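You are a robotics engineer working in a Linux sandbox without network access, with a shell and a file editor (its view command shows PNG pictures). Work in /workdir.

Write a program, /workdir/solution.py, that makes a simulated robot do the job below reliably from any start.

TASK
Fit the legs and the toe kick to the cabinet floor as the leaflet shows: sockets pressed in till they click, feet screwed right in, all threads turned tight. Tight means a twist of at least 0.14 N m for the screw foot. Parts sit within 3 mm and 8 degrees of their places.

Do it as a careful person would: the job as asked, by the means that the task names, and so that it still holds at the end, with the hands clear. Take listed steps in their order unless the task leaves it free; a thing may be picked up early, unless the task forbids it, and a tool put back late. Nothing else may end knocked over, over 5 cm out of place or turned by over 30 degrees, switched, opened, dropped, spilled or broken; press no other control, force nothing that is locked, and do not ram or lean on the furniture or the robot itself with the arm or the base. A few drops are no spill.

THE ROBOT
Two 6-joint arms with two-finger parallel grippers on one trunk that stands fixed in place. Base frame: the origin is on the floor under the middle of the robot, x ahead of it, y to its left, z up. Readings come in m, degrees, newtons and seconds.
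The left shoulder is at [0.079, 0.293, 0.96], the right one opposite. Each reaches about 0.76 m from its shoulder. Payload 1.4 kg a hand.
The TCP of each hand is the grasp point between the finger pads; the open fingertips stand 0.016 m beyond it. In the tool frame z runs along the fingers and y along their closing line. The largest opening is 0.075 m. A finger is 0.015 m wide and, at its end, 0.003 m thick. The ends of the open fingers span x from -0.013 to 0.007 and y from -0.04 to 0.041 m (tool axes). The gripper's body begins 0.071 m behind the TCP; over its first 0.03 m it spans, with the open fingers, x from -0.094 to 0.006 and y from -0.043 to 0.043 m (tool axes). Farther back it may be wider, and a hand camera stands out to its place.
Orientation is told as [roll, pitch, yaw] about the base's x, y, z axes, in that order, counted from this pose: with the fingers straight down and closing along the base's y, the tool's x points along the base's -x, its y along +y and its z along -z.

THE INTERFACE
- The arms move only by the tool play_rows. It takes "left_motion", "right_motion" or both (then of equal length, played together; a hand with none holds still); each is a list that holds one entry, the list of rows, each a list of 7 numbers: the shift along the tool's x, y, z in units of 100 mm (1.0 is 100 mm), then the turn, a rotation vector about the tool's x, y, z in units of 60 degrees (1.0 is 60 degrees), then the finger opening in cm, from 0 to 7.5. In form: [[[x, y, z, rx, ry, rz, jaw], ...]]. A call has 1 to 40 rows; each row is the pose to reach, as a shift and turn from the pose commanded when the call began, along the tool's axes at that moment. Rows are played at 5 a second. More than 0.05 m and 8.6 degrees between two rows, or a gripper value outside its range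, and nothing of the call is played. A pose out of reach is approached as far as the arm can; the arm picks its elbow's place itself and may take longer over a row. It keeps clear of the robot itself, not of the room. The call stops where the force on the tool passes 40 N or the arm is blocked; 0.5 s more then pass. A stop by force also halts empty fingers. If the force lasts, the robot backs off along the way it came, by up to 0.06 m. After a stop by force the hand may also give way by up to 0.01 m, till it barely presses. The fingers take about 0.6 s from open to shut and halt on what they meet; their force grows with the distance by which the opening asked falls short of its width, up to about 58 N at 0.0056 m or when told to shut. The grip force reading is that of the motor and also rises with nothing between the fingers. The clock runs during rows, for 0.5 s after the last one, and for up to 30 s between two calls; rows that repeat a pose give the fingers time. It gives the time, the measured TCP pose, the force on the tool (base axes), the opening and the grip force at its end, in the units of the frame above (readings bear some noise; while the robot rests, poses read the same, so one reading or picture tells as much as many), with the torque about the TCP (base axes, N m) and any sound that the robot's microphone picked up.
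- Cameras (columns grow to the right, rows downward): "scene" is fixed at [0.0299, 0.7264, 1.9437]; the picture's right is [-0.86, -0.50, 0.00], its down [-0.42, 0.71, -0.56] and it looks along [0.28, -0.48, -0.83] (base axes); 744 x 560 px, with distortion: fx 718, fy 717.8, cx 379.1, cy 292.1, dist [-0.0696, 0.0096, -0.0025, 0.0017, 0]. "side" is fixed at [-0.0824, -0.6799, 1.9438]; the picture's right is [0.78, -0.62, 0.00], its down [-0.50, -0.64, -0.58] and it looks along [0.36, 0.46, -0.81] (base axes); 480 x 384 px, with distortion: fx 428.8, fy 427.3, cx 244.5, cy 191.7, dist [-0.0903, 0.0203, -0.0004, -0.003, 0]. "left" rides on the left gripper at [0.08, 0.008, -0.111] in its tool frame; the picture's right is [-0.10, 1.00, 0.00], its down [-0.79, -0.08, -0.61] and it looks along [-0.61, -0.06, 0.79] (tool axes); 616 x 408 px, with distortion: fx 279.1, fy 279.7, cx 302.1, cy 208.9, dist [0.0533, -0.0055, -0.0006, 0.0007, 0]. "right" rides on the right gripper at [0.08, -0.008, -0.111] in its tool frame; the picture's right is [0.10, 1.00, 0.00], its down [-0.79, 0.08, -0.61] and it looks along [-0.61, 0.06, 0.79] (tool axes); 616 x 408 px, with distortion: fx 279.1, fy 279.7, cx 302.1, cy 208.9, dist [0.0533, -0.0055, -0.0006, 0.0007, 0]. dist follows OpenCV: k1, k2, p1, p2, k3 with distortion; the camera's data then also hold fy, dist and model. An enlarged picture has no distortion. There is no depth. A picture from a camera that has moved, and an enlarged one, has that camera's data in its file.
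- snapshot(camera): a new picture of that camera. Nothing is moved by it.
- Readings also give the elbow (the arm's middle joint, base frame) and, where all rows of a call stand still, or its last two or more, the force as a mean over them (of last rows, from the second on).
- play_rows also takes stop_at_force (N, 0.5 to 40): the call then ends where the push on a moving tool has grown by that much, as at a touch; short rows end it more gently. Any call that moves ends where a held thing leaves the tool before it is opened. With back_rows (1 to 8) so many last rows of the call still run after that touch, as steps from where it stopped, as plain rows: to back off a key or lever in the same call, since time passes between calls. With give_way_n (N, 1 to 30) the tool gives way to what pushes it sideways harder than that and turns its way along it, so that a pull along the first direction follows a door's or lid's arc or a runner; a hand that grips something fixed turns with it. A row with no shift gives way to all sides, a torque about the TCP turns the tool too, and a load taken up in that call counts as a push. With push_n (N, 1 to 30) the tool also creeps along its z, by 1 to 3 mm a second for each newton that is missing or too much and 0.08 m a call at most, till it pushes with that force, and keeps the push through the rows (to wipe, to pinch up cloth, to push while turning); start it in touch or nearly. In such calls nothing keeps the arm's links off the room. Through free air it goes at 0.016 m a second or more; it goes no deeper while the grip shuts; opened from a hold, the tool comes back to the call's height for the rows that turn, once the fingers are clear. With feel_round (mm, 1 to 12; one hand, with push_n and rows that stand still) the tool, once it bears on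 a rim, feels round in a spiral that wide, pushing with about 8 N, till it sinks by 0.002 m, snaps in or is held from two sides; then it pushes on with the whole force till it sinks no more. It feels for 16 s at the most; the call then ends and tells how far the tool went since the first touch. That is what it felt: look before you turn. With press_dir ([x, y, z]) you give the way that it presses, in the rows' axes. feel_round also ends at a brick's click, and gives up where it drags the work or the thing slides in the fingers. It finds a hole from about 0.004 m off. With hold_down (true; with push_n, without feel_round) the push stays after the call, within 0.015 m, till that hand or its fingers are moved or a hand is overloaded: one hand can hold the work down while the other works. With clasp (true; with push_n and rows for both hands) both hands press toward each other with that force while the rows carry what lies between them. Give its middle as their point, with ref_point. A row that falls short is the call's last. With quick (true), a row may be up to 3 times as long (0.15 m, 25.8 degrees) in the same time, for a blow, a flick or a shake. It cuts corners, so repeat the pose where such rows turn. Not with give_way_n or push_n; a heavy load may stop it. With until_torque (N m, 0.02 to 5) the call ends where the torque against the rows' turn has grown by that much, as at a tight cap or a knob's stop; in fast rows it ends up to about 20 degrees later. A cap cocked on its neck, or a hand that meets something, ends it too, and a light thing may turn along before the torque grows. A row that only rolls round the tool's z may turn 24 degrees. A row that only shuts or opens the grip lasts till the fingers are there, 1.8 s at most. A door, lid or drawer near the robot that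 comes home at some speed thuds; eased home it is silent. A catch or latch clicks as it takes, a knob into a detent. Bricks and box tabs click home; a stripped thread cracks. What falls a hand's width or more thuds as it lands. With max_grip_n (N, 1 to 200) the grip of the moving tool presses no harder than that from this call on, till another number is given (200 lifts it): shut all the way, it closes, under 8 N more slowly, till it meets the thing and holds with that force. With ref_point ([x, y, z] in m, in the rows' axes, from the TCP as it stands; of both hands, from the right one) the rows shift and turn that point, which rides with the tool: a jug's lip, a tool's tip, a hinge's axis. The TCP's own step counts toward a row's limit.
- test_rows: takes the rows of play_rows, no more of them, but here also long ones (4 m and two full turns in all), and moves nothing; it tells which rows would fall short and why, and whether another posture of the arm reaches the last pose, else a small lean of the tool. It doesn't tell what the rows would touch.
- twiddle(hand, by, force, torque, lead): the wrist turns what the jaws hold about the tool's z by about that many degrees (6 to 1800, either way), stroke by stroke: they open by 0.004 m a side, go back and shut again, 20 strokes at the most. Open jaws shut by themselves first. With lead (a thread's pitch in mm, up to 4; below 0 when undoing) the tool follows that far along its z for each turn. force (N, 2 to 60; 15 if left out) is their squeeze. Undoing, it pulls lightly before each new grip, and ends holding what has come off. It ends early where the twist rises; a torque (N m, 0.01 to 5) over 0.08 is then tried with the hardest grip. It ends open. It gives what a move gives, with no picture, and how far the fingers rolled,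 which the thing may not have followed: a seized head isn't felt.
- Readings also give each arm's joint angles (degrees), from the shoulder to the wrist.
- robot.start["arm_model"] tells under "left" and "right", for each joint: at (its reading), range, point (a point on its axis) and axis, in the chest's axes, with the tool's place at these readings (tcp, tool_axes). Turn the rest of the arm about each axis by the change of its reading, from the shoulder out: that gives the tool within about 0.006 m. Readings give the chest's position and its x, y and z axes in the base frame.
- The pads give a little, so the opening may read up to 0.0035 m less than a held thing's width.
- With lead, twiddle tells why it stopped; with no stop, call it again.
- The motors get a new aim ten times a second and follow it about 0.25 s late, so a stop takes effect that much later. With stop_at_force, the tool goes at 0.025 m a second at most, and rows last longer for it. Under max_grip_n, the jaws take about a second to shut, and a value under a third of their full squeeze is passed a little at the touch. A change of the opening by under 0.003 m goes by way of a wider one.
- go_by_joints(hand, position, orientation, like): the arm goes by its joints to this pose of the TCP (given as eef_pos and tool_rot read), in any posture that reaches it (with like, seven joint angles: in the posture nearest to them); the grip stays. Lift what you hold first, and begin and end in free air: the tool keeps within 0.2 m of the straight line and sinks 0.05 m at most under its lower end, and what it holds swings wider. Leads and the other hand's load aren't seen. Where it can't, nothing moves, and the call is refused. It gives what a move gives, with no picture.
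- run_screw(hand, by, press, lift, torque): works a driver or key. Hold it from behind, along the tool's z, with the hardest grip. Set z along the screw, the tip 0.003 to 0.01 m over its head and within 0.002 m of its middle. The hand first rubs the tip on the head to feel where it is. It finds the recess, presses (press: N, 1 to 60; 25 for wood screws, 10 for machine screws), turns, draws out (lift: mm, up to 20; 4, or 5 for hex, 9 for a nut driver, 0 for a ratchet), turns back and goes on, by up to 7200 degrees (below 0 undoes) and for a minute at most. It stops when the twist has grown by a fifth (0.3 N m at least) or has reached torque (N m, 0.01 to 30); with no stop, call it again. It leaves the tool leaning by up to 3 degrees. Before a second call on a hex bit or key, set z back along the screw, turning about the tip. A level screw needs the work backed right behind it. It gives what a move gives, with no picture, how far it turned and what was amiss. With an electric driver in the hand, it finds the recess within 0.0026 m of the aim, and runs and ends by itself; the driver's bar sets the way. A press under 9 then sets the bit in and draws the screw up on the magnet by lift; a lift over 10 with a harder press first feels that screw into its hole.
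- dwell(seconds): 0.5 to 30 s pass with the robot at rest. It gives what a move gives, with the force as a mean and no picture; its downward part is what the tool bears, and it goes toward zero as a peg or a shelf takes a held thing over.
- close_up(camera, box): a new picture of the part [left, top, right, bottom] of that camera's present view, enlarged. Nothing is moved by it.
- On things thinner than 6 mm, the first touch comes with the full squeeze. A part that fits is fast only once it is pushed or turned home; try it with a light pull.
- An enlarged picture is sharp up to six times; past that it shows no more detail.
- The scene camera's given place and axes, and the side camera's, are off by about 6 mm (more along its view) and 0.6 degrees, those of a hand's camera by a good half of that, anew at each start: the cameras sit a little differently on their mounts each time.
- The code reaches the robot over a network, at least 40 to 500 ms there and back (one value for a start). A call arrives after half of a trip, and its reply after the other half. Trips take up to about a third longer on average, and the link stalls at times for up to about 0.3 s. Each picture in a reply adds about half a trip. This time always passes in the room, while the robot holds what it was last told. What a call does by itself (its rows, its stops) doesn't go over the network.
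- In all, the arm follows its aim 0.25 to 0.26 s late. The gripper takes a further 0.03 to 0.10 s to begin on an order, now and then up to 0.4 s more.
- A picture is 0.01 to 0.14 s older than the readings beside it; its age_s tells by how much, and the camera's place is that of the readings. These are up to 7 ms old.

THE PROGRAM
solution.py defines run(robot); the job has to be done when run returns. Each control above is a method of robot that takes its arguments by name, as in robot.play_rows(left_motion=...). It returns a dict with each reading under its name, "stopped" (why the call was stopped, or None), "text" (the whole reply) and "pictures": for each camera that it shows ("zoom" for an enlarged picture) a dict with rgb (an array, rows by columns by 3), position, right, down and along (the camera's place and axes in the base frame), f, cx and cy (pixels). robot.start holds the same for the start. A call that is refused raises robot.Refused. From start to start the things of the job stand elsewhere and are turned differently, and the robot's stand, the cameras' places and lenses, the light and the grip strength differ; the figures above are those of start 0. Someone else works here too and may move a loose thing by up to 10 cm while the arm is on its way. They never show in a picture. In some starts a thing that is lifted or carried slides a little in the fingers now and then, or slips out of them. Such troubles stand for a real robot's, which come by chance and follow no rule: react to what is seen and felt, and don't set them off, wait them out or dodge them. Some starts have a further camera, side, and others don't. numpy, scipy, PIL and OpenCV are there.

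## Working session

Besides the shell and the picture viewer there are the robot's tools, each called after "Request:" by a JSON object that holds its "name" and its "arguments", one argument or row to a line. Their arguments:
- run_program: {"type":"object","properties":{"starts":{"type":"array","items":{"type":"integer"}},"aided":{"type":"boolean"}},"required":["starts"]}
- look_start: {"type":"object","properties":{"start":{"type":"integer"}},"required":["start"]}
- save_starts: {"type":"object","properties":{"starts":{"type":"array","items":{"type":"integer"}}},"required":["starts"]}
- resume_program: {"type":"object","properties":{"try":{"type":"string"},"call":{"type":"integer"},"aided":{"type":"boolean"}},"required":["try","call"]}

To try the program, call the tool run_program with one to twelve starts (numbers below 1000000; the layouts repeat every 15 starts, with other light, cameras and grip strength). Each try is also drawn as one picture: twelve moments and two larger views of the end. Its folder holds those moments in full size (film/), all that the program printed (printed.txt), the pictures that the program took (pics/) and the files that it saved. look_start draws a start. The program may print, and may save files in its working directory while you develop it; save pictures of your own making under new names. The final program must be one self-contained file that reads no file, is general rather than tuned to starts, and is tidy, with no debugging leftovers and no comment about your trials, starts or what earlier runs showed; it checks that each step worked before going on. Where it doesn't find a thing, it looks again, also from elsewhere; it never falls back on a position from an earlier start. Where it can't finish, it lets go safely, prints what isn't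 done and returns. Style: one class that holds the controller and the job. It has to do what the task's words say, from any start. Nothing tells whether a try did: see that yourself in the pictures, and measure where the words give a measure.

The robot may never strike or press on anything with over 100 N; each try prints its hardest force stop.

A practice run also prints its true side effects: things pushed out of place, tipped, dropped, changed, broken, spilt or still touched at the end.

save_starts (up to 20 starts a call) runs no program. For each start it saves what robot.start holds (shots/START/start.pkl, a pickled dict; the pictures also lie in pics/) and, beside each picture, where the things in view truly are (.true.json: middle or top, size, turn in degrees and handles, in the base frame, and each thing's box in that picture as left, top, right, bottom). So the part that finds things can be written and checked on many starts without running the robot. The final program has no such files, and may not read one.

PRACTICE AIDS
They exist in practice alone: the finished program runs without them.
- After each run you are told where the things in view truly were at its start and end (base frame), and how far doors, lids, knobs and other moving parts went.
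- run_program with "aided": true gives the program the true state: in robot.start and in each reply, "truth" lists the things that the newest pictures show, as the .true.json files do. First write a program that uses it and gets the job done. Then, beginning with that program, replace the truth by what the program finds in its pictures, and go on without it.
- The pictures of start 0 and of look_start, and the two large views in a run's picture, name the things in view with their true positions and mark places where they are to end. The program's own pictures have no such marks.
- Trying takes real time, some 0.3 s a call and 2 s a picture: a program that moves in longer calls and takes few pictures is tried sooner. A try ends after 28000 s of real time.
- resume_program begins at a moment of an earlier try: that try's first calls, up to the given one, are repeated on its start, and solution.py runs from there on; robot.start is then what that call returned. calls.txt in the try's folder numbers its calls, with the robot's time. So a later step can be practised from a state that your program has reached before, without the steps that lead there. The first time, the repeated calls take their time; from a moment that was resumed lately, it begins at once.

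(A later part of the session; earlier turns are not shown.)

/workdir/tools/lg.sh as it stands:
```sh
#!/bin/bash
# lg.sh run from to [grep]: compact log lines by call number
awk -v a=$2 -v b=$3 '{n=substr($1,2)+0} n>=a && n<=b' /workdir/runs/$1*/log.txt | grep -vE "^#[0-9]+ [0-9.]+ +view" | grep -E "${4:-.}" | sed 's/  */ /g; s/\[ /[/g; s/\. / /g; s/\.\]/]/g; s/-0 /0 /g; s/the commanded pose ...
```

View /workdir/runs/021_start73/film.png

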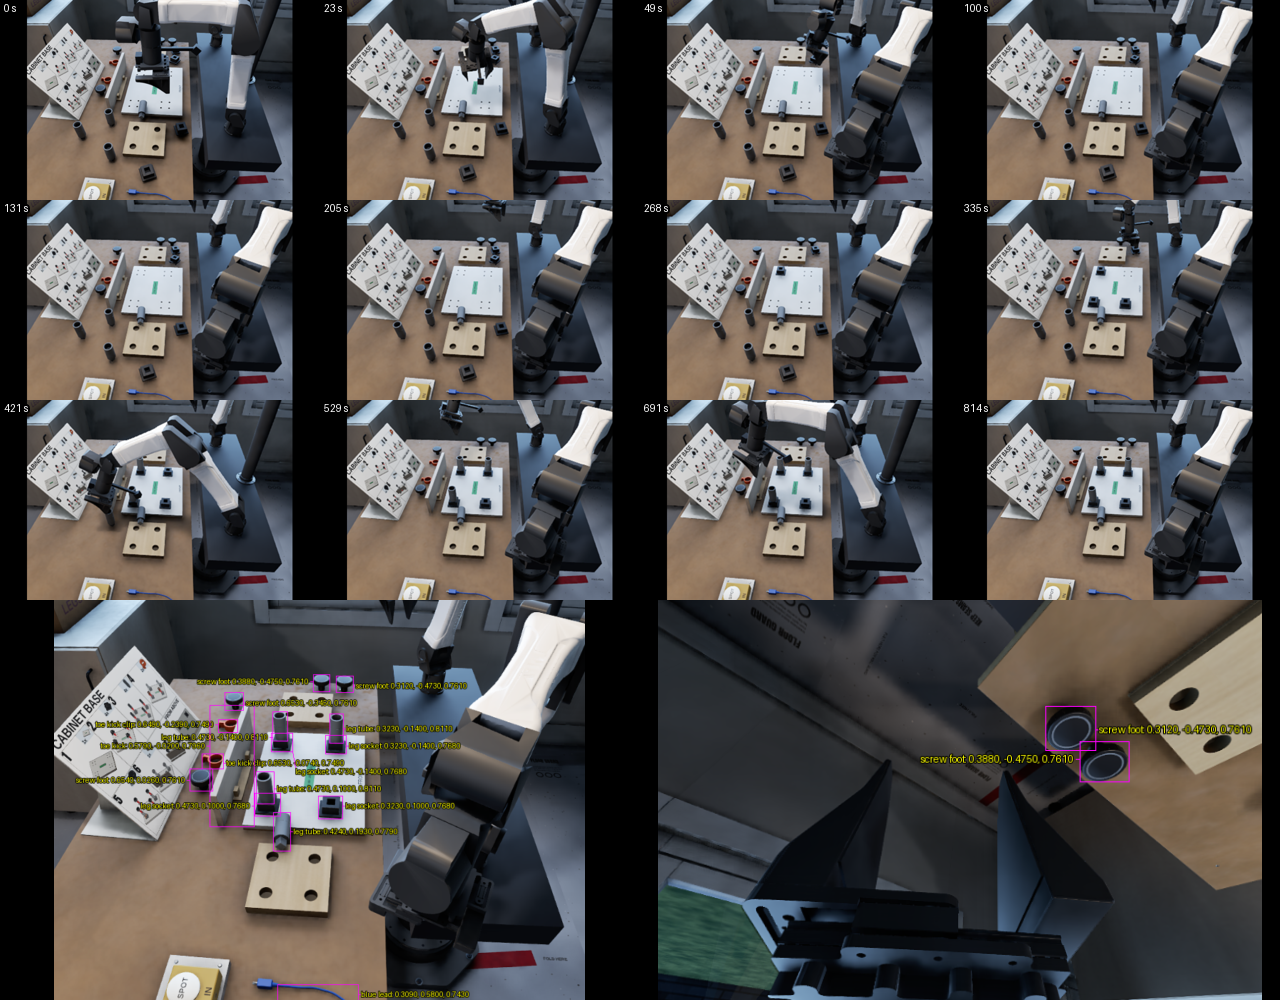

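```bash
cd /workdir && cat src/e_search.py; W=1200 tools/lg.sh 021_start73 50 55 'SURVEY'
```

```text
# ---------------------------------------------------------------------------------------------------- search

BENCH_AREA = (-0.2, 0.39, -0.53, 0.58)
TILE = np.array(list(itertools.product((-0.23, 0.38), (-0.24, 0.24), (0.03,))))  # a third of the bench
LOOKOUTS = ((0.25, 0.1), (0.2, 0.36), (-0.08, 0.35), (0.0, 0.0), (0.25, -0.1), (0.2, -0.36), (-0.08, -0.35))
FOUND, HINT, LIKELY, SURE, CERTAIN = 0.45, 0.55, 0.6, 0.7, 0.76  # scores of fits


def resting(kind, tilt):
    """The pose of a thing that rests at this tilt (degrees) on the plane z = 0, with its middle over the origin."""
    pose = spin(1, tilt * DEG) @ shift(z=-kind.middle)
    return shift(z=-carry(pose, kind.shape.corners)[:, 2].min()) @ pose


def middle_of(thing):
    return carry(thing.pose, [(0, 0, thing.kind.middle)])[0]


def ground_height(places, grounds):
    """Height of the bench, or of the floor or holder that lies at these places."""
    heights = np.zeros(len(places))
    for shape, pose in grounds:
        local, low, high = carry(inverse(pose), places)[:, :2], shape.corners.min(0), shape.corners.max(0)
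        heights[((local > low[:2]) & (local < high[:2])).all(1)] = high[2]
    return heights


def resting_spread(pose, sideways, height, turn, roll, tilt=0.4 * DEG):
    """How far a resting thing may be from a guess, as the root of a covariance in its own axes."""
    root = np.zeros((6, 6))
    root[:3, :3] = pose[:3, :3].T * (sideways, sideways, height)
    if abs(pose[2, 2]) > 0.95:
        root[3:, 3:] = np.diag([tilt, tilt, max(turn, roll)])
    else:
        root[3:, 3:] = np.c_[pose[2, :3] * turn, unit(np.cross(pose[2, :3], UP)) * 2 * DEG, UP * max(roll, DEG)]
    return root


def held_spread(load, scale):
    """How far a thing in the hand may be from a guess: it slides and pivots between the pads, and a tube may be turned."""
    hand = inverse(load.grip)
    axes = hand[:3, :3]
    root = np.block([[axes, np.cross(hand[:3, 3], axes.T).T], [0 * axes, axes]])
    across = 0.7 if load.kind.large else scale
    root = root * np.r_[np.array([2.2 * scale, across, 2.2 * scale]) * MM, np.array([across, 2.5 * scale, across]) * DEG]
    return np.linalg.cholesky(root @ root.T + np.diag([0, 0, 0, 0, 0, (8 * DEG * scale * (load.kind.name == "tube")) ** 2]))


def coarse_view(view, place, scale):
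    """A view shrunk to about scale pixels a metre at a place, with its colours and edges of eight directions marked."""
    share = min(1.0, scale * np.linalg.norm(place - view.pose[:3, 3]) / view.focal[0])
    rgb = cv2.resize(view.rgb, None, fx=share, fy=share, interpolation=cv2.INTER_AREA)
    small = SimpleNamespace(**{**vars(view), "rgb": rgb, "focal": view.focal * share, "blurs": {},
                               "centre": (view.centre + 0.5) * share - 0.5, "size": np.array(rgb.shape[1::-1])})
    slopes = [cv2.Sobel(smoothed(small, 0), cv2.CV_32F, *order, scale=0.25) for order in ((1, 0), (0, 1))]
    change = [np.linalg.norm(slopes[0] * float(np.cos(angle)) + slopes[1] * float(np.sin(angle)), axis=2)
              for angle in np.arange(8) * np.pi / 8]
    small.edges = np.stack([cv2.dilate((change[n] / (change[n] + 1.2 * change[n - 4] + 0.06)) ** 2, np.ones((3, 3), np.uint8))
                            for n in range(8)])
    red, green, blue = np.moveaxis(cv2.blur(rgb, (3, 3)) + np.float32(6), 2, 0)
    white = max(np.percentile(green, 97), 170)
    small.colours = {"grey": (red < 1.35 * blue) & (green < 0.8 * white), "orange": red > 1.5 * green, None: red > 0}
    return small


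@lru_cache(4000)
def outline(name, direction):
    """Some edge points and tangents of a kind of thing as seen from a direction, and points on its face."""
    kind = KINDS[name]
    eye, points = np.array(direction, float), kind.shape.edges[:, :3]
    first, second = (kind.shape.edges[:, n:n + 3] @ eye > 0 for n in (6, 9))
    rows = np.nonzero(np.where(kind.shape.edges[:, 12] > 0, first | second, first != second))[0]
    rows = rows[~hidden(points[rows] + unit(eye) * 0.5 * MM, eye, kind.shape.solids)]
    rows = rows[np.linspace(0, len(rows) - 1, min(len(rows), 80)).astype(int)]
    return points[rows], kind.shape.edges[rows, 3:6], 0.85 * points[rows[::6]] + (0, 0, 0.15 * kind.middle)


def rough_matches(small, kind, pose, places):
    """How well a thing, turned as in pose, would match the edges and colours of a coarse view at each place."""
    near = rigid(place=places.mean(0)) @ pose
    points, tangents, face = outline(kind.name, tuple(np.rint(4 * unit(carry(inverse(near), [small.pose[:3, 3]])[0]))))
    along = project(small, carry(near, points + MM * tangents)) - project(small, carry(near, points))
    bins = np.rint(np.arctan2(along[:, 0], -along[:, 1]) / (np.pi / 8)).astype(int) % 8
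    pixels = project(small, carry(pose, np.vstack([points, face])) + places[:, None])
    columns, rows = np.moveaxis(np.clip(np.rint(pixels), 0, small.size - 1).astype(int), -1, 0)
    edges = small.edges[bins, rows[:, :len(points)], columns[:, :len(points)]]
    colour = small.colours[kind.colour][rows[:, len(points):], columns[:, len(points):]].mean(1)
    return np.where(in_picture(small, pixels[:, :len(points)]), edges, 0.2).mean(1) * np.minimum(0.5 + colour, 1)


def search_places(small, kind, area, grounds, step):
    """Places in an area at which a coarse view shows the kind's colour, in groups of near ones."""
    places = np.mgrid[area[0]:area[1]:step, area[2]:area[3]:step, 0:1].reshape(3, -1).T
    places[:, 2] = ground_height(places, grounds)
    places = np.vstack([places, *(carry(pose, POCKETS) for shape, pose in grounds if shape is HOLDER)])
    pixels = project(small, places + UP * kind.middle)
    keep = in_picture(small, pixels) & (places[:, :2] > area[::2]).all(1) & (places[:, :2] < area[1::2]).all(1)
    colour = ndimage.uniform_filter(small.colours[kind.colour].astype(np.float32), 25)
    places = places[keep][colour[tuple(pixels[keep, ::-1].astype(int).T)] > (0.2 if kind.colour == "orange" else 0.55)]
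    for screen, pose in small.screens:
        places = places[~hidden(places + UP * kind.middle, small.pose[:3, 3], screen.solids, pose)]
    cells = np.floor((places[:, :2] - area[::2]) / (18 * step)) @ (1, 100)
    return [places[cells == cell] for cell in np.unique(cells)]


def shows_enough(fit, kind, share=1.0):
    return fit.count > 0.11 * share * min(len(kind.shape.edges), 600)


def search_view(view, kind, tilts, area, grounds, known, count):
    """The best fits of a kind of thing, resting at one of these tilts, in an area of a view; not on known things."""
    step = 7 * MM if kind.large else 3.5 * MM
    centre = on_plane(view.pose, np.array([UP]), 0.0)[0]
    small = coarse_view(view, np.r_[np.clip(centre[:2], area[::2], area[1::2]), 0], 2.2 / step)
    rough = []
    for places in search_places(small, kind, area, grounds, step):
        places = places[~overlaps(kind, places + UP * kind.middle, known)]
        for tilt in tilts if len(places) else ():
            span = 360 if tilt % 180 else 360 / kind.turns if kind.turns else 1
            yaws = np.arange(-30, 31, 3) if kind.large and kind.turns == 1 else np.arange(0, span, 6 if kind.large else 15)
            for yaw in yaws:
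                pose = spin(2, yaw * DEG) @ resting(kind, tilt)
                marks = rough_matches(small, kind, pose, places)
                rough += [(marks[n], places[n], pose) for n in np.argsort(-marks)[:6] if marks[n] > 0.32]
    rough.sort(key=lambda entry: -entry[0])
    screens, tried, fits = [(thing.kind.shape, thing.pose) for thing in known], [], []
    for _, place, pose in rough[:1500]:
        rivals = [other for other_place, other in tried if np.linalg.norm((other_place - place) * (1, 1, 9)) < 7 * step]
        if len(rivals) < 2 and all(np.abs(other[:3, 2] - pose[:3, 2]).max() > 0.5 for other in rivals):
            tried.append((place, pose))
            spread = resting_spread(pose, step * 0.7, 2 * MM, (2 if kind.large else 6) * DEG, 20 * DEG * (kind.name == "tube"))
            fit = fit_shape([view], kind.shape, rigid(place=place) @ pose, spread, screens, 2)
            if fit and shows_enough(fit, kind):
                fit.kind, corners = kind, carry(fit.pose, kind.shape.corners)
                fits += [fit] * int(pose[2, 2] > 0.9 or (corners[:, 2] - ground_height(corners, grounds)).min() > -8 * MM)
        if len(tried) >= count:
            break
    return sorted(fits, key=lambda fit: -fit.merit)


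def search_views(views, kind, area, screens=()):
    """The best fit of a large, level thing in an area of the bench, by all views together; or None."""
    spread = resting_spread(np.eye(4), 3 * MM, 0.3 * MM, 0.7 * DEG, 0, 0.1 * DEG)
    fits = [fit_shape(views, kind.shape, level(*fit.pose[:2, 3], 0, heading(fit.pose)), spread, screens)
            for view in views for fit in search_view(view, kind, (0,), area, [], [], 4)]
    return best_of(fits)


def overlaps(kind, middles, things):
    """Which middles of a kind of thing lie too near one of these things for both to be there."""
    if kind.name == "holder":
        return np.array([any(thing.kind is kind and np.linalg.norm(middle_of(thing) - middle) < 0.15 for thing in things)
                         for middle in middles], bool)
    return distances(middles, [(thing.kind.shape, thing.pose) for thing in things if thing.kind.name != "holder"]) < 12 * MM


def distances(points, bodies, reach=30 * MM):
    """How far each point is from the nearest of some bodies (pairs of a shape and its pose), up to reach."""
    flat = points.reshape(-1, 3)
    nearest = np.full(len(flat), reach)
    if len(flat):
        low, high = flat.min(0), flat.max(0)
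        for shape, pose in bodies:
            corners = carry(pose, shape.corners)
            start, end = corners.min(0) - reach, corners.max(0) + reach
            if (start > high).any() or (end < low).any():
                continue
            near = np.nonzero(flat[:, 2] < end[2])[0]
            near = near[((flat[near] > start) & (flat[near] < end)).all(1)]
            local = carry(inverse(pose), flat[near])
            for solid in shape.solids:
                nearest[near] = np.minimum(nearest[near], (local @ solid.planes[:, :3].T + solid.planes[:, 3]).max(1, initial=-1))
    return nearest.reshape(points.shape[:-1])
#54 66.2 SURVEY [('holder', -5, 314, 12, 0), ('holder', 26, -311, 11, 0), ('toe kick', 185, 0, 56, 0), ('socket', -151, 254, 21, 0), ('socket', -110, -365, 21, 0), ('tube', 263, 319, 54, 0), ('tube', 156, 241, 55, 0), ('clip', 247, -51, 9, 0), ('clip', 243, -217, 10, 0), ('foot', -10, -457, 33, 0), ('foot', -86, -454, 33, 0), ('foot', 255, -325, 33, 0), ('foot', 257, 44, 30, 0), ('socket', -31, 462, 22, 0), ('tube', 116, 408, 54, 0), ('socket', -109, -257, 22, 0), ('tube', 28, 162, 37, 90)] fitted [] leaflet [305.4 20.3 -0.2 -0.1 0 -1.3]
```

```bash
cd /workdir && W=190 tools/lg.sh 021_start61 740 836 'STEP|TROUBLE|RESULT|see_foot|tighten<' | sed -E 's/off \[[^]]*\] //' | tail -52; W=700 tools/lg.sh 021_start68 300 470 'STEP|TROUBLE|SURVEY|GRASP'
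```

```text
#754 1242.5 fit129 see_foot<screw FOOT v[124] moved [0 0.5 -1.8 0.4 0.7 0 ] at [-74.1 119.7 94.2 0.4 0.7 0 ] score 0.85 n 140
#754 1242.5 fit130 see_foot<screw FOOT v[124] moved [-0.1 0.6 -9.2 0.5 0.8 0 ] at [-74.2 119.8 94.3 0.5 0.8 0 ] score 0.85 n 140
#754 1242.5 fit131 see_foot<screw FOOT v[124] moved [-1 2.4 -4.3 -1.7 -1.8 0 ] at [-75 121.6 106.7 -1.7 -1.8 0 ] score 0.49 n 140
#763 1256.1 fit132 see_foot<screw FOOT v[125] moved [-1.2 0.3 -1.7 0.3 0.7 0 ] at [-74.8 119.8 94.3 0.3 0.7 0 ] score 0.85 n 141
#763 1256.1 fit133 see_foot<screw FOOT v[125] moved [-4.4 1 -3.2 -0.6 1.5 0 ] at [-78 120.4 100.3 -0.6 1.5 0 ] score 0.54 n 141
#763 1256.1 fit134 see_foot<screw FOOT v[125] moved [-2.6 2 -3.5 -1.9 -1.7 0 ] at [-76.2 121.4 107.5 -1.9 -1.7 0 ] score 0.46 n 140
#772 1269.7 fit135 see_foot<screw FOOT v[126] moved [0.1 1.2 -1.9 0.1 0.8 0 ] at [-74.3 120.8 94.1 0.1 0.8 0 ] score 0.84 n 142
#772 1269.7 fit136 see_foot<screw FOOT v[126] moved [0 1.3 -9.3 0.2 0.9 0 ] at [-74.4 120.9 94.2 0.2 0.9 0 ] score 0.84 n 142
#772 1269.7 fit137 see_foot<screw FOOT v[126] moved [-1.2 2.8 -4 -2 -1.5 0 ] at [-75.6 122.4 107 -2 -1.5 0 ] score 0.48 n 141
#781 1283.2 fit138 see_foot<screw FOOT v[127] moved [-1.2 -0.5 -1.8 0.1 0.7 0 ] at [-75 120.3 94.2 0.1 0.7 0 ] score 0.86 n 141
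#781 1283.2 fit139 see_foot<screw FOOT v[127] moved [-3.1 0.8 -6.3 0.9 1.3 0 ] at [-76.8 121.6 97.2 0.9 1.3 0 ] score 0.59 n 140
#781 1283.2 fit140 see_foot<screw FOOT v[127] moved [-1.7 0.7 -8.3 -1.2 -1.1 0 ] at [-75.5 121.5 102.7 -1.2 -1.1 0 ] score 0.51 n 141
#790 1296.9 fit141 see_foot<screw FOOT v[128] moved [0 0.5 -1.8 0 0.8 0 ] at [-74.5 120.7 94.2 0 0.8 0 ] score 0.87 n 140
#790 1296.9 fit142 see_foot<screw FOOT v[128] moved [-0.1 0.6 -9.2 0.1 0.8 0 ] at [-74.6 120.8 94.3 0.1 0.8 0 ] score 0.87 n 140
#790 1296.9 fit143 see_foot<screw FOOT v[128] moved [-1.3 2.5 -3.5 -1.9 -1.7 0 ] at [-75.9 122.7 107.5 -1.9 -1.7 0 ] score 0.45 n 140
#799 1310.3 fit144 see_foot<screw FOOT v[129] moved [-1.1 -0.9 -1.7 0.1 0.7 0 ] at [-75.1 119.7 94.3 0.1 0.7 0 ] score 0.86 n 141
#799 1310.3 fit145 see_foot<screw FOOT v[129] moved [-1.2 -0.9 -9.1 0.1 0.8 0 ] at [-75.2 119.8 94.4 0.1 0.8 0 ] score 0.86 n 141
#799 1310.3 fit146 see_foot<screw FOOT v[129] moved [-5 1.1 -3.7 -1.1 -0.3 0 ] at [-79.1 121.7 107.3 -1.1 -0.3 0 ] score 0.42 n 141
#808 1324.2 fit147 see_foot<screw FOOT v[130] moved [0.1 1 -1.8 0.1 0.7 0 ] at [-74.5 120.7 94.2 0.1 0.7 0 ] score 0.87 n 140
#808 1324.2 fit148 see_foot<screw FOOT v[130] moved [0 1.1 -9.1 0.2 0.8 0 ] at [-74.6 120.8 94.4 0.2 0.8 0 ] score 0.86 n 140
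#808 1324.2 fit149 see_foot<screw FOOT v[130] moved [-2.2 3.6 -3.1 -0.6 -0.3 0 ] at [-76.9 123.2 107.9 -0.6 -0.3 0 ] score 0.39 n 140
#817 1337.8 fit150 see_foot<screw FOOT v[131] moved [-0.7 -0.5 -1.9 0 0.6 0 ] at [-74.8 120.1 94.1 0 0.6 0 ] score 0.87 n 140
#817 1337.8 fit151 see_foot<screw FOOT v[131] moved [-4 0.7 -4 -0.2 1.8 0 ] at [-78 121.3 99.5 -0.2 1.8 0 ] score 0.56 n 140
#817 1337.8 fit152 see_foot<screw FOOT v[131] moved [-3.9 1.4 -5.1 -1.4 0 0 ] at [-78 122 105.9 -1.4 0 0 ] score 0.48 n 140
#826 1351.3 fit153 see_foot<screw FOOT v[132] moved [-0.2 0.6 -1.6 0 0.8 0 ] at [-74.6 120.8 94.4 0 0.8 0 ] score 0.85 n 141
#826 1351.3 fit154 see_foot<screw FOOT v[132] moved [-0.3 0.7 -9 0.1 0.9 0 ] at [-74.7 120.8 94.5 0.1 0.9 0 ] score 0.85 n 141
#826 1351.3 fit155 see_foot<screw FOOT v[132] moved [-1.5 2.3 -3.4 -2.2 -1.6 0 ] at [-75.9 122.5 107.6 -2.2 -1.6 0 ] score 0.46 n 140
#834 1364.9 TROUBLE in next_step RuntimeError("the foot doesn't come right in and tight") ['next_step:2353', 'next_step:2258', 'screw:1940']
#307 438.5 STEP 2 x clip real 1478 cpu 79
#310 445.0 GRASP right clip [-72 3 28] pitch 0 joints [45 64 52 65 -2 76]
#331 469.5 STEP 1 x clip real 1537 cpu 80
#336 483.9 GRASP left toe kick [187 -2 56] pitch 32 joints [-19 63 45 45 20 74]
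#358 515.3 STEP 1 x clip real 1631 cpu 89
#358 515.3 TROUBLE in next_step RuntimeError('no clip can be brought to its place') ['next_step:2353', 'next_step:2260', 'advance:1749', 'make_way:1784']
#370 521.2 SURVEY [('holder', 27, 311, 11, 0), ('holder', 35, -288, 12, 0), ('foot', -12, -328, 36, 0), ('foot', -13, -436, 30, 0), ('foot', 151, -309, 25, 61), ('toe kick', -133, -1, 67, 0), ('clip', 261, -103, 10, 0), ('foot', 126, -424, 24, 61)] fitted [('socket', 0), ('socket', 1), ('socket', 3), ('socket', 2), ('tube', 0), ('tube', 1), ('tube', 3), ('tube', 2), ('clip', 3)] leaflet [297.8 29.9 0.1 0.1 0.1 -0.1]
#370 521.2 STEP 1 x clip real 1707 cpu 117
#370 521.2 TROUBLE in next_step RuntimeError('no clip can be brought to its place') ['next_step:2353', 'next_step:2260', 'advance:1749', 'make_way:1784']
#397 586.6 SURVEY [('holder', 27, 311, 11, 0), ('holder', 35, -288, 12, 0), ('foot', -12, -328, 36, 0), ('foot', -13, -436, 30, 0), ('foot', 151, -309, 25, 61), ('toe kick', -133, -1, 68, 0), ('foot', 126, -424, 24, 61)] fitted [('socket', 0), ('socket', 1), ('socket', 3), ('socket', 2), ('tube', 0), ('tube', 1), ('tube', 3), ('tube', 2), ('clip', 3)] leaflet [297.8 29.9 0.1 0.1 0.1 -0.1]
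#397 586.6 STEP 1 x clip real 1777 cpu 133
#397 586.6 TROUBLE in next_step RuntimeError('no clip is to be seen') ['next_step:2353', 'next_step:2260', 'advance:1747']
#410 592.8 SURVEY [('holder', 27, 311, 11, 0), ('holder', 35, -288, 12, 0), ('foot', -12, -328, 36, 0), ('foot', -13, -436, 30, 0), ('foot', 151, -309, 25, 61), ('toe kick', -133, -1, 68, 0), ('foot', 126, -424, 24, 61), ('clip', 261, -103, 10, 0)] fitted [('socket', 0), ('socket', 1), ('socket', 3), ('socket', 2), ('tube', 0), ('tube', 1), ('tube', 3), ('tube', 2), ('clip', 3)] leaflet [297.8 29.9 0.1 0.1 0.1 -0.1]
#410 592.8 STEP 1 x clip real 1816 cpu 143
#410 592.8 GRASP nip right clip [261 -103 10] pitch 50 joints [24 81 36 13 -5 -48] way [-41 -56 0]
#439 645.4 SURVEY [('holder', 27, 311, 11, 0), ('holder', 35, -288, 12, 0), ('foot', -12, -328, 36, 0), ('foot', -13, -436, 30, 0), ('foot', 151, -309, 25, 61), ('toe kick', -133, -1, 68, 0), ('foot', 126, -424, 24, 61), ('clip', 257, -143, 9, 0)] fitted [('socket', 0), ('socket', 1), ('socket', 3), ('socket', 2), ('tube', 0), ('tube', 1), ('tube', 3), ('tube', 2), ('clip', 3)] leaflet [297.8 29.9 0.1 0.1 0.1 -0.1]
#439 645.4 STEP 1 x clip real 1896 cpu 160
#439 645.4 GRASP nip right clip [257 -143 9] pitch 45 joints [23 80 35 20 -1 -43] way [-57 -41 0]
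#468 698.3 SURVEY [('holder', 27, 311, 11, 0), ('holder', 35, -288, 12, 0), ('foot', -12, -328, 36, 0), ('foot', -13, -436, 30, 0), ('foot', 151, -309, 25, 61), ('toe kick', -133, -1, 68, 0), ('foot', 126, -424, 24, 61), ('clip', 216, -184, 9, 0)] fitted [('socket', 0), ('socket', 1), ('socket', 3), ('socket', 2), ('tube', 0), ('tube', 1), ('tube', 3), ('tube', 2), ('clip', 3)] leaflet [297.8 29.9 0.1 0.1 0.1 -0.1]
#468 698.3 STEP 1 x clip real 1974 cpu 177
```

```bash
cd /workdir && W=230 Q='s/xx//' tools/lg.sh 021_start61 790 800 | sed -E 's/off \[[^]]*\] //' | grep -v fit1; W=230 Q='s/xx//' tools/lg.sh 021_start61 835 900 'tighten|RESULT|STEP'| sed -E 's/off \[[^]]*\] //' | head -20
```

```text
#791 1298.9 l screw 4 tcp [-75.4 122 135.1] F [2 -3.2 0.4] T [0.05 0.04 0.05] gap 74.7 0.0 q [-44 31 89 58 2 2] e [-0.19 0.39 0.13 -0.35 -0.12 -0.27]
#792 1300.6 l swing<spin_foot 5 tcp [-78 120.1 126.8] F [1.3 -0.7 -1 ] T [-0.01 0.01 -0.04] gap 74.7 0.0 q [-41 31 91 57 2 -27] e [-0.01 -0.54 0.19 -0.15 -0.18 -0.51]
#793 1302.9 l set_gap<grip_foot 1 tcp [-78 120.7 127.1] F [0.6 0.4 -0.8] T [-0.02 0 -0.03] gap 52.9 12.2 q [-41 31 91 57 2 -27] e [-0.01 -0.39 0.03 -0.13 0.05 -0.12]
#794 1304.9 l swing<spin_foot 7 tcp [-75.9 122.8 127.8] F [1 -1.5 0.7] T [0 0.06 0.52] gap 52.9 12.6 q [-47 30 91 56 2 27] e [-0.46 0.18 -0.11 0.21 -0.4 3.66]
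#795 1305.8 l open_hand<spin_foot 1 tcp [-76.5 122.9 127.7] F [-1.8 2.5 -1 ] T [0.01 0.05 0.21] gap 52.9 12.9 q [-47 30 91 56 2 25] e [-0.22 0.14 -0.26 0.04 -0.06 1.03]
#796 1306.9 l set_gap<open_hand 1 tcp [-76.4 122.7 127.9] F [0.4 -0.6 -1.2] T [-0.04 0.01 0.07] gap 74.7 0.0 q [-47 30 91 56 2 26] e [-0.21 0.13 -0.19 -0.02 -0.07 0.94]
#797 1308.6 l swing<spin_foot 5 tcp [-75.3 121.7 129.1] F [-0.8 -0.2 -0.1] T [-0.04 0 -0.04] gap 74.7 0.1 q [-44 31 90 57 2 2] e [-0.16 0.47 -0.41 0.48 0.02 -0.37]
#798 1310.3 l screw 5 tcp [-76.3 121.9 172.8] F [1 0 -1] T [-0.04 -0.01 -0.04] gap 74.7 0.0 q [-44 29 82 66 2 2] e [-0.1 -0.06 -0.47 0.46 -0.06 -0.2 ]
#800 1312.3 l screw 4 tcp [-76.9 122.2 134.8] F [-0.4 0.6 0.1] T [0.05 0.02 -0.01] gap 74.7 0.0 q [-44 31 89 58 2 2] e [-0.14 0.59 -0.04 -0.21 -0.07 -0.18]
#847 1372.1 STEP 1 x screwing a foot tight real 2987 cpu 100
#851 1387.0 l swing<tighten 5 tcp [-78 119.1 124.3] F [1.6 -1.6 0.9] T [0.02 -0.01 -0.01] gap 74.7 0.1 q [-41 31 91 57 2 -29] e [0.08 -0.48 0.28 -0.33 -0.03 -0.37]
#853 1389.7 l tighten<screw 2 tcp [-78.1 119.9 124.2] F [-0.7 1.4 0.1] T [-0.01 0.03 0.06] gap 52.2 59.9 q [-41 31 91 57 2 -27] e [-0.06 -0.12 -0.06 -0.26 -0.11 0.79]
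#854 1390.8 l tighten<screw 2 tcp [-78.3 120.1 124.2] F [-2.7 2 -0.4] T [-0.1 0.01 0.26] gap 52.2 59.4 q [-41 31 91 57 2 -26] e [-0.16 0.06 -0.33 -0.11 -0.2 1.79]
#855 1391.9 l tighten<screw 2 tcp [-78.2 120.1 124.2] F [-1.9 1.4 0.5] T [-0.18 0.05 0.52] gap 52.2 59.7 q [-41 31 91 57 2 -24] e [-0.41 0.17 -0.5 -0.01 -0.41 3.24]
#856 1392.8 l open_hand<tighten 1 tcp [-77.9 118.9 124 ] F [-3.7 2 0.5] T [-0.13 -0.11 0.29] gap 51.8 59.3 q [-41 32 90 57 2 -26] e [-0.27 0.41 -0.06 -0.37 -0.02 1.23]
#858 1395.4 l swing<tighten 4 tcp [-74.4 121.5 126.1] F [1.6 -0.5 -0.5] T [0.06 0.02 0.09] gap 74.7 0.1 q [-44 32 88 57 2 2] e [-0.38 -0.11 0.24 -0.18 -0.2 0.24]
#858 1395.4 RESULT tighten True
#860 1397.1 STEP the toe kick real 3022 cpu 100
#888 1443.2 STEP the toe kick real 3098 cpu 106
```

```bash
cd /workdir && grep -n "TROUBLE" runs/021_start62/log.txt | head -3 | cut -c1-200; n=$(grep -m1 TROUBLE runs/021_start62/log.txt | sed -E 's/^#([0-9]+).*/\1/'); W=250 Q='s/xx//' tools/lg.sh 021_start62 $((n-9)) $((n+4))
```

```text
102:#83 131.8 TROUBLE in next_step RuntimeError("the fingers didn't close on the socket") ['next_step:2353', 'next_step:2260', 'advance:1750', 'fetch:1633', 'close_on:2369', 'close_on:1672']
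325:#238 391.6 TROUBLE in next_step RuntimeError('no tube is to be seen') ['next_step:2353', 'next_step:2260', 'advance:1747']
362:#270 459.5 TROUBLE in next_step RuntimeError('no tube is to be seen') ['next_step:2353', 'next_step:2260', 'advance:1747']
#74 119.8 r set_gap<release 1 tcp [70.4 -120.2 40.5] off [2.8 0.4 4 0.2 -0.7 0 ] F [-0.7 -0.5 1.6] T [-0.02 -0.02 0.03] gap 59.7 0.0 q [8 38 100 27 1 11] e [0.06 0.91 0.25 -0.27 0.01 -0.02]
#75 121.2 r move<release 4 tcp [65.5 -120.8 63.6] off [-2.1 -0.1 -6.9 -0.2 0.6 -0.1] F [-0.2 -0.3 -0.3] T [0.04 -0.02 0.01] gap 59.7 0.1 q [8 35 98 33 1 12] e [-0.13 -0.48 -0.24 0.29 -0.14 -0.19]
#76 121.2 fit7 leave_on_leg<deliver SOCKET v[37] moved [3.1 1.1 0.7 -1.2 0.3 0.1] at [75.2 -120.6 9.7 -1.2 0.3 0 ] score 0.76 n 156
#76 121.2 STEP 3 x socket real 450 cpu 43
#77 125.4 r travel<go_over 15 tcp [-111.9 250.1 82.2] off [1.2 1.2 3.4 0.3 0 -0.3] F [-0.2 0.8 0.4] T [-0.01 0.01 -0.03] gap 57.0 0.1 q [64 46 72 40 -1 1] e [-0.01 0.07 0.57 -0.43 0.06 -0.16]
#78 125.4 fit8 refit<look_closely SOCKET v[38] moved [-2.2 3.3 0.7 -0.1 0.5 0.5] at [-113.7 256.2 1.5 0.3 0.4 68.1] score 0.81 n 165
#79 126.7 r travel<go_over 2 tcp [-112.5 252 82.6] off [2.5 -0.2 3.1 0.5 -0.3 -0.6] F [-1.3 -1.4 0.4] T [0.01 -0.02 0.02] gap 57.0 0.0 q [65 47 72 40 -2 1] e [0.14 0.51 -0.35 0.34 -0.16 -0.3 ]
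#79 126.7 GRASP right socket [-113 256 23] pitch 15 joints [65 51 75 33 -2 1]
#80 127.7 r move<close_on 2 tcp [-114.6 251.5 68.6] off [0.4 -0.7 2.6 -0.3 0.3 0.1] F [0.9 1.9 0.4] T [-0.04 0.02 -0.06] gap 57.0 0.0 q [65 48 72 39 -2 0] e [0.13 0.4 0.38 -0.73 -0.01 -0.07]
#81 129.3 r move<close_on 5 tcp [-113.2 253.7 37.2] off [1.7 1.5 2.7 0.1 0 0 ] F [-0.2 -0.1 0.3] T [-0.02 0.03 -0.01] gap 57.0 0.1 q [65 51 74 34 -2 1] e [0.13 0.28 1.01 -1.03 0.01 -0.1 ]
#82 130.1 r settle<close_on 1 tcp [-113.9 252.1 33.6] off [1 -0.1 -0.9 0.1 0 0 ] F [0.7 2.7 0.9] T [-0.03 0.03 0 ] gap 57.0 0.1 q [65 51 75 33 -2 1] e [0.18 0.2 0.75 -0.64 0.08 -0.02]
#83 131.8 r set_gap<close_on 1 tcp [-114.9 249.8 29.6] off [0.1 -2.5 -5 -0.2 -0.1 -0.1] F [0 1.1 0.3] T [-0.01 0.04 0.02] gap 52.7 52.0 q [65 51 76 32 -2 1] e [0.05 0.08 -0.04 -0.03 -0.16 -0.14]
#83 131.8 TROUBLE in next_step RuntimeError("the fingers didn't close on the socket") ['next_step:2353', 'next_step:2260', 'advance:1750', 'fetch:1633', 'close_on:2369', 'close_on:1672']
#84 132.5 r let_go<work 1 tcp [-115.3 250.1 28.3] off [0.8 0 -0.8 0 -0.1 0 ] F [2.3 3.8 6.4] T [-0.22 0.23 0 ] gap 52.7 51.5 q [65 51 76 32 -2 1] e [0.06 0.16 0.83 -0.75 0.01 -0.08]
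#85 133.5 r set_gap<let_go 1 tcp [-115.2 249.8 28.5] off [0.9 -0.4 -0.6 0 -0.1 0.1] F [1.3 1.9 1.2] T [-0.03 0.02 -0.04] gap 70.7 0.0 q [65 51 76 32 -2 1] e [0.11 0.23 0.8 -0.79 -0.04 0.06]
#86 135.9 r let_go<work 9 tcp [-116.1 255.4 170.8] off [0.7 -0.1 -9.2 -0.2 0.2 0.2] F [-0.4 -1.7 -0.1] T [0.03 -0.03 0.02] gap 70.7 0.1 q [65 45 53 61 -2 0] e [0.19 0.16 -0.91 0.78 0.13 0.23] !! None {'heard': 'thud, thud'}
#87 136.7 l renew_order<survey 0 tcp [-237.3 597.3 251.7] off [-0.2 -0.1 0.3 0 0.1 0 ] F [0 0.2 -0.9] T [0.05 0 -0.02] gap 75.0 0.1 q [62 -12 112 70 0 0] e [-0.03 0.01 0.05 -0.05 0.09 -0.03]
```

```bash
cd /workdir && cat > /tmp/sag.py <<'E'
import re,glob,numpy as np
rows=[]
for fn in sorted(glob.glob('/workdir/runs/0[12][19]_start*/log.txt')):
    L=open(fn).read().splitlines()
    for i,l in enumerate(L):
        if 'set_gap<close_on' in l:
            j=i-1
            while 'GRASP' not in L[j]: j-=1
            kind=re.search(r'GRASP \w+ (toe kick|\w+)',L[j]).group(1)
            p=[k for k in range(j,i) if 'close_on' in L[k]][-1]
            g=lambda s,key:np.array(re.search(key+r' \[([^]]*)\]',s).group(1).split(),float)
            ns=sum('settle<' in L[k] for k in range(j,i))
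            rows.append((fn.split('/')[3],l.split()[0],kind,ns,g(L[p],'off')[:3],g(l,'off')[:3],float(re.search(r'gap (\S+)',l).group(1))))
for kind in ('socket','tube','clip','foot'):
    R=[r for r in rows if r[2]==kind]
    for ns in (0,1,2):
        S=[r for r in R if r[3]==ns]
        if S:
            b=np.array([r[4][2] for r in S]); a=np.array([r[5][2] for r in S])
            print(kind,'settles',ns,len(S),'z before %.1f±%.1f after %.1f±%.1f min %.1f max %.1f'%(b.mean(),b.std(),a.mean(),a.std(),a.min(),a.max()),'xy after %.1f max %.1f'%(np.mean([np.hypot(*r[5][:2]) for r in S]),np.max([np.hypot(*r[5][:2]) for r in S])))
for r in rows:
    if abs(r[5][2])>3.5 and r[2]!='toe kick': print(r)
E
python3 /tmp/sag.py
```

```text
socket settles 0 58 z before 0.3±0.5 after -0.2±0.6 min -2.0 max 0.7 xy after 0.8 max 2.1
socket settles 1 31 z before -0.2±0.6 after -0.7±1.0 min -5.0 max 0.9 xy after 0.9 max 2.5
socket settles 2 20 z before -0.8±0.8 after -0.9±0.7 min -2.6 max 0.3 xy after 1.3 max 2.8
tube settles 0 31 z before 0.5±0.6 after -0.2±0.7 min -1.6 max 1.1 xy after 0.8 max 2.2
tube settles 1 44 z before -0.3±0.7 after -0.8±0.9 min -3.4 max 0.8 xy after 0.6 max 1.8
tube settles 2 45 z before -1.5±1.6 after -1.9±1.6 min -7.5 max 0.9 xy after 1.0 max 3.4
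clip settles 0 13 z before 0.4±0.5 after -0.1±1.0 min -2.1 max 1.7 xy after 1.1 max 2.6
clip settles 1 19 z before -0.3±0.5 after -0.6±0.7 min -1.6 max 0.9 xy after 0.9 max 1.9
clip settles 2 23 z before -0.8±1.9 after -1.3±1.7 min -4.4 max 1.5 xy after 1.0 max 2.4
foot settles 0 28 z before 0.3±0.7 after -0.3±0.8 min -1.5 max 1.1 xy after 0.8 max 1.7
foot settles 1 25 z before -0.4±0.5 after -1.2±0.7 min -2.4 max 0.5 xy after 0.8 max 1.7
foot settles 2 30 z before -1.8±1.5 after -1.6±1.4 min -4.6 max 0.9 xy after 1.1 max 2.5
('019_start46', '#315', 'tube', 2, array([-2.8, -0.9, -5.7]), array([-3.2, -1. , -5.6]), 32.8)
('019_start48', '#169', 'tube', 2, array([-1.7,  0.8, -6.3]), array([-1.2,  0.6, -5.6]), 32.8)
('019_start53', '#353', 'clip', 2, array([-0.2, -0.7, -3.4]), array([-0.8, -0.8, -3.8]), 42.0)
('019_start58', '#645', 'foot', 2, array([-0.8, -0.3, -1.7]), array([-0.4, -0.4, -3.7]), 52.2)
('021_start52', '#238', 'tube', 2, array([ 0.3, -0.2, -1.8]), array([ 0.9, -0.5, -3.7]), 33.1)
('021_start61', '#496', 'foot', 2, array([-2.2,  0.5, -3.7]), array([-2.1,  0.4, -3.7]), 52.2)
('021_start62', '#83', 'socket', 1, array([ 1. , -0.1, -0.9]), array([ 0.1, -2.5, -5. ]), 52.7)
('021_start62', '#225', 'tube', 2, array([-1.3,  0.8, -6. ]), array([-2.9,  1.3, -7.5]), 32.9)
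('021_start68', '#476', 'clip', 2, array([ 1.9, -0. ,  1.2]), array([-0.7, -1.4, -4.4]), 40.6)
('021_start68', '#780', 'foot', 2, array([-2. , -1.6, -5.1]), array([-1.5, -1.5, -3.9]), 52.0)
('021_start71', '#303', 'clip', 2, array([-0.9,  0.1, -1.9]), array([-1.1, -0.1, -4.3]), 41.9)
('021_start71', '#604', 'foot', 2, array([-2.4,  0.3, -4.3]), array([-2.5,  0. , -4.2]), 52.2)
('021_start72', '#413', 'tube', 2, array([-0.3,  0.7, -3.8]), array([-0.7,  1.2, -5.5]), 33.0)
('021_start72', '#771', 'foot', 2, array([-0.8, -0.4, -5. ]), array([-0. , -0.2, -4.6]), 52.0)
```

```bash
cd /workdir && for r in 67 52; do n=$(grep -m1 "GRASP drag" runs/021_start$r/log.txt | sed -E 's/^#([0-9]+).*/\1/'); W=200 tools/lg.sh 021_start$r $n $((n+18)) | grep -v SURVEY| sed -E 's/^#([0-9]+) [0-9.]+/\1/'; done;  W=100 tools/lg.sh 021_start52 150 400 'drag \[|floor moved'
```

```text
149 fit23 leave_on_leg<deliver SOCKET v[53] moved [-0.1 -2.1 1.3 0.5 0.1 0.2] at [-75.9 -120.8 10.3 0.2 -0.8 179.9] score 0.90 n 152
149 STEP 4 x tube real 832 cpu 84
149 GRASP drag [12 80 0]
150 r travel<drag_floor 10 tcp [74.9 113.4 91.9] off [0 -3.1 4.2 -0.2 -0.5 -0.2] F [-0.1 0.3 1.2] T [-0.03 0.03 -0.04] gap 57.7 0.1
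150 GRASP right socket [75 120 31] pitch 5 joints [-2 45 88 43 -2 -45]
151 r move<close_on 2 tcp [76.2 117.1 73.4] off [1.2 0.6 -0.8 0.1 0.1 -0.2] F [0.4 -0.4 0.3] T [-0.03 0.03 -0.02] gap 57.7 0.1
152 r move<close_on 5 tcp [76 117.2 42.9] off [1 0.6 0.2 0.2 0 -0.2] F [0 0.2 1.3] T [-0.04 0.04 -0.01] gap 57.7 0.1
153 r set_gap<close_on 1 tcp [75.2 117.2 41.7] off [0.2 0.7 -1 0.1 0.3 -0.2] F [-0.3 0.2 0.6] T [0.04 0.03 0 ] gap 39.5 52.2
154 r move<drag_floor 4 tcp [75.1 118.2 41.9] off [-1.3 -6.9 0.2 -0.9 0.7 0 ] F [-4.5 -1 2.9] T [0.09 -0.47 0.15] gap 39.5 51.9
155 r move<drag_floor 5 tcp [75 120.9 43.7] off [-3.2 -16.3 2 -3.6 1.1 0 ] F [-4.4 -4.2 2.5] T [0.01 -0.38 0.21] gap 39.5 51.8
156 r move<drag_floor 5 tcp [76.4 149.2 41.6] off [-3.6 0.1 -0.1 -0.8 0.3 0.2] F [-3.9 -0.4 2.1] T [-0.17 -0.05 0.1 ] gap 39.5 51.8
157 r move<drag_floor 5 tcp [76.8 150.9 42 ] off [-5 -10.3 0.3 -1.9 1.5 0.2] F [-6.9 -1.9 2.9] T [-0.06 -0.27 0.14] gap 39.5 52.2
158 r move<drag_floor 5 tcp [77.6 154.8 42.1] off [-6 -18.4 0.4 -3.6 1.8 -0.1] F [-7.3 -3.6 3.4] T [0 -0.06 0.32] gap 39.5 52.0
159 r move<drag_floor 5 tcp [83.9 180.3 42.2] off [-1.6 -4.9 0.5 -1 0.3 0 ] F [-16.2 -2.9 5 ] T [0.01 -0.02 0.32] gap 39.5 52.1
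160 r move<drag_floor 6 tcp [87.1 191.7 42.7] off [-0.1 -5.5 1 -1.2 0.3 -0.2] F [-15.4 -4.1 4.3] T [-0.03 -0.02 0.28] gap 39.5 52.5
161 r drag_floor<drag_floor 2 tcp [87.3 190.2 43.8] off [0.8 -2 1.3 -0.5 0 0 ] F [5.6 0.1 -0.3] T [-0.07 0.1 0.04] gap 39.5 51.9
161 RESULT floor moved [11.7 72.1 0 0 0 -0.1]
162 r release<drag_floor 1 tcp [75.2 117.3 43.2] off [0.1 -1.1 -0.4 -0.5 0.2 -0.1] F [-9.6 -0.9 0.8] T [0.04 -0.17 0.04] gap 39.5 52.0
163 r set_gap<release 1 tcp [75.5 117.2 42.8] off [0.4 -1.3 -0.8 -0.5 0.1 -0.1] F [1.1 1.1 1 ] T [0.01 0 0.01] gap 59.5 0.0
164 r move<release 5 tcp [75.6 118.4 80.1] off [0.5 -0.1 -8.5 -0.4 0.4 -0.1] F [-1.7 0 -0.5] T [0 -0.04 -0.01] gap 59.5 0.0
165 r let_go<work 1 tcp [76.5 119.9 80.1] off [1.2 1.1 -0.1 0.1 -0.1 0.1] F [2.2 -0.1 1 ] T [0.02 0.05 -0.02] gap 59.5 0.1
166 r set_gap<let_go 1 tcp [76.6 120 79.3] off [1.4 1.1 -0.9 0 0 0 ] F [-3.1 -1.3 -0.4] T [-0.02 0 0.01] gap 74.9 0.1
167 r let_go<work 7 tcp [72.5 115 174.4] off [3.7 3.9 -6.3 0.3 -0.3 0 ] F [-5.2 -0.3 -1.6] T [-0.01 -0.11 0.01] gap 74.9 0.2
130 fit22 leave_on_leg<deliver SOCKET v[46] moved [-1.1 -3.9 1.3 -0.4 0.1 0.3] at [-75.5 -121.4 10.3 -0.2 -0.6 -179.9] score 0.96 n 170
130 STEP 4 x tube real 906 cpu 61
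130 GRASP drag [12 80 0]
131 r travel<drag_floor 10 tcp [77.8 116.2 88.9] off [2.9 -0.7 0.9 -0.1 -0.5 -0.4] F [-1.7 -0.1 -0.1] T [-0.02 -0.03 -0.03] gap 57.8 0.1
131 GRASP right socket [75 120 31] pitch 0 joints [0 48 83 48 2 -43]
132 r move<close_on 2 tcp [74.9 115.8 76.6] off [-0.1 -1.2 2.1 -0.1 -0.2 0 ] F [-0.3 0.3 0.8] T [-0.01 0.01 0.03] gap 57.8 0.1
133 r move<close_on 5 tcp [74.9 116.7 44.1] off [-0.1 -0.2 1.1 0 0.2 0 ] F [-1.3 0 -0.2] T [0 0.05 -0.01] gap 57.8 0.1
134 r set_gap<close_on 1 tcp [75 117 43] off [0.1 0 0 0.1 0.1 0.1] F [1.5 -0.1 0.3] T [-0.07 0.04 -0.04] gap 39.9 51.6
135 r move<drag_floor 4 tcp [74.4 118.2 43.1] off [-1.8 -6.8 0.1 -0.8 0.9 0 ] F [-3.8 -1 -0.4] T [0.02 -0.36 0.11] gap 39.9 51.0
136 r move<drag_floor 5 tcp [74 120.8 44.2] off [-4 -16.1 1.2 -3.2 1.4 0.1] F [-9.2 -2.6 0.7] T [-0.01 -0.42 0.19] gap 39.9 51.9
137 r move<drag_floor 5 tcp [75 129.2 45.2] off [-4.8 -19.7 2.2 -4.4 1.2 0.2] F [-4.8 -4.8 1.5] T [0 0.18 0.2 ] gap 39.9 51.1
138 r move<drag_floor 5 tcp [76.9 147.1 45 ] off [-4.7 -13.8 2 -3.6 0.7 0.6] F [-7 -4 3.3] T [-0.12 -0.05 0.29] gap 39.9 51.6
139 r move<drag_floor 5 tcp [81.9 169.1 44.4] off [-1.6 -3.9 1.4 -0.8 0.3 0.3] F [-7.7 -3.6 2.6] T [-0.08 -0.01 0.36] gap 39.9 52.0
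140 r move<drag_floor 6 tcp [83.4 175.3 44.2] off [-1.8 -9.6 1.3 -1.7 1.3 0.2] F [-8.6 -4.6 2.7] T [-0.03 0.03 0.45] gap 39.9 51.5
141 r move<drag_floor 6 tcp [86.2 195.4 44.3] off [-0.8 -1.5 1.3 -0.6 0 0 ] F [-7.8 -5.2 3.3] T [-0.1 0.01 0.42] gap 39.9 51.6
142 r drag_floor<drag_floor 2 tcp [86.4 193.3 45.1] off [0.8 -2.6 0.8 -0.7 0 0.2] F [7 0.5 0 ] T [-0.08 0.22 0.05] gap 39.9 52.1
142 RESULT floor moved [11.8 75.3 0 0 0 0.2]
143 r release<drag_floor 1 tcp [75.9 117.5 45.2] off [1 -0.5 0.1 0 0.1 -0.1] F [8 0.2 -0.2] T [-0.18 0.08 -0.02] gap 39.9 51.8
144 r set_gap<release 1 tcp [74.1 116.3 41.9] off [-0.8 -1.7 -3.1 -0.2 0.3 -0.1] F [1.7 1 0.7] T [-0.03 0.04 0.02] gap 59.7 0.2
145 r move<release 5 tcp [74.7 117 82.6] off [-0.2 -0.9 -7.4 -0.2 0.3 -0.1] F [-0.5 1 -0.6] T [-0.05 0 0.01] gap 59.7 0.1
146 r let_go<work 1 tcp [74.6 116.9 81.8] off [-0.3 -0.2 -1.1 -0.1 0.3 0.2] F [-8.6 -1.1 -0.7] T [-0.05 -0.07 0 ] gap 59.7 0.0
147 r set_gap<let_go 1 tcp [75.3 117.5 82.2] off [0.4 0.4 -0.7 0 0 0.2] F [-1.2 -0.4 0 ] T [0.03 0.01 -0.01] gap 74.9 0.0
148 r let_go<work 7 tcp [72.3 115.9 174.1] off [5.9 8.7 -5 1.6 -0.8 0.1] F [-1.6 -1.9 -0.4] T [0.01 -0.24 0.02] gap 74.9 0.1
#153 290.3 RESULT floor moved [1 -0.5 0 0 0 -0.1]
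#161 290.3 GRASP drag [0 8 0]
#174 328.0 RESULT floor moved [0.1 0.5 0 0 0 0.2]
```

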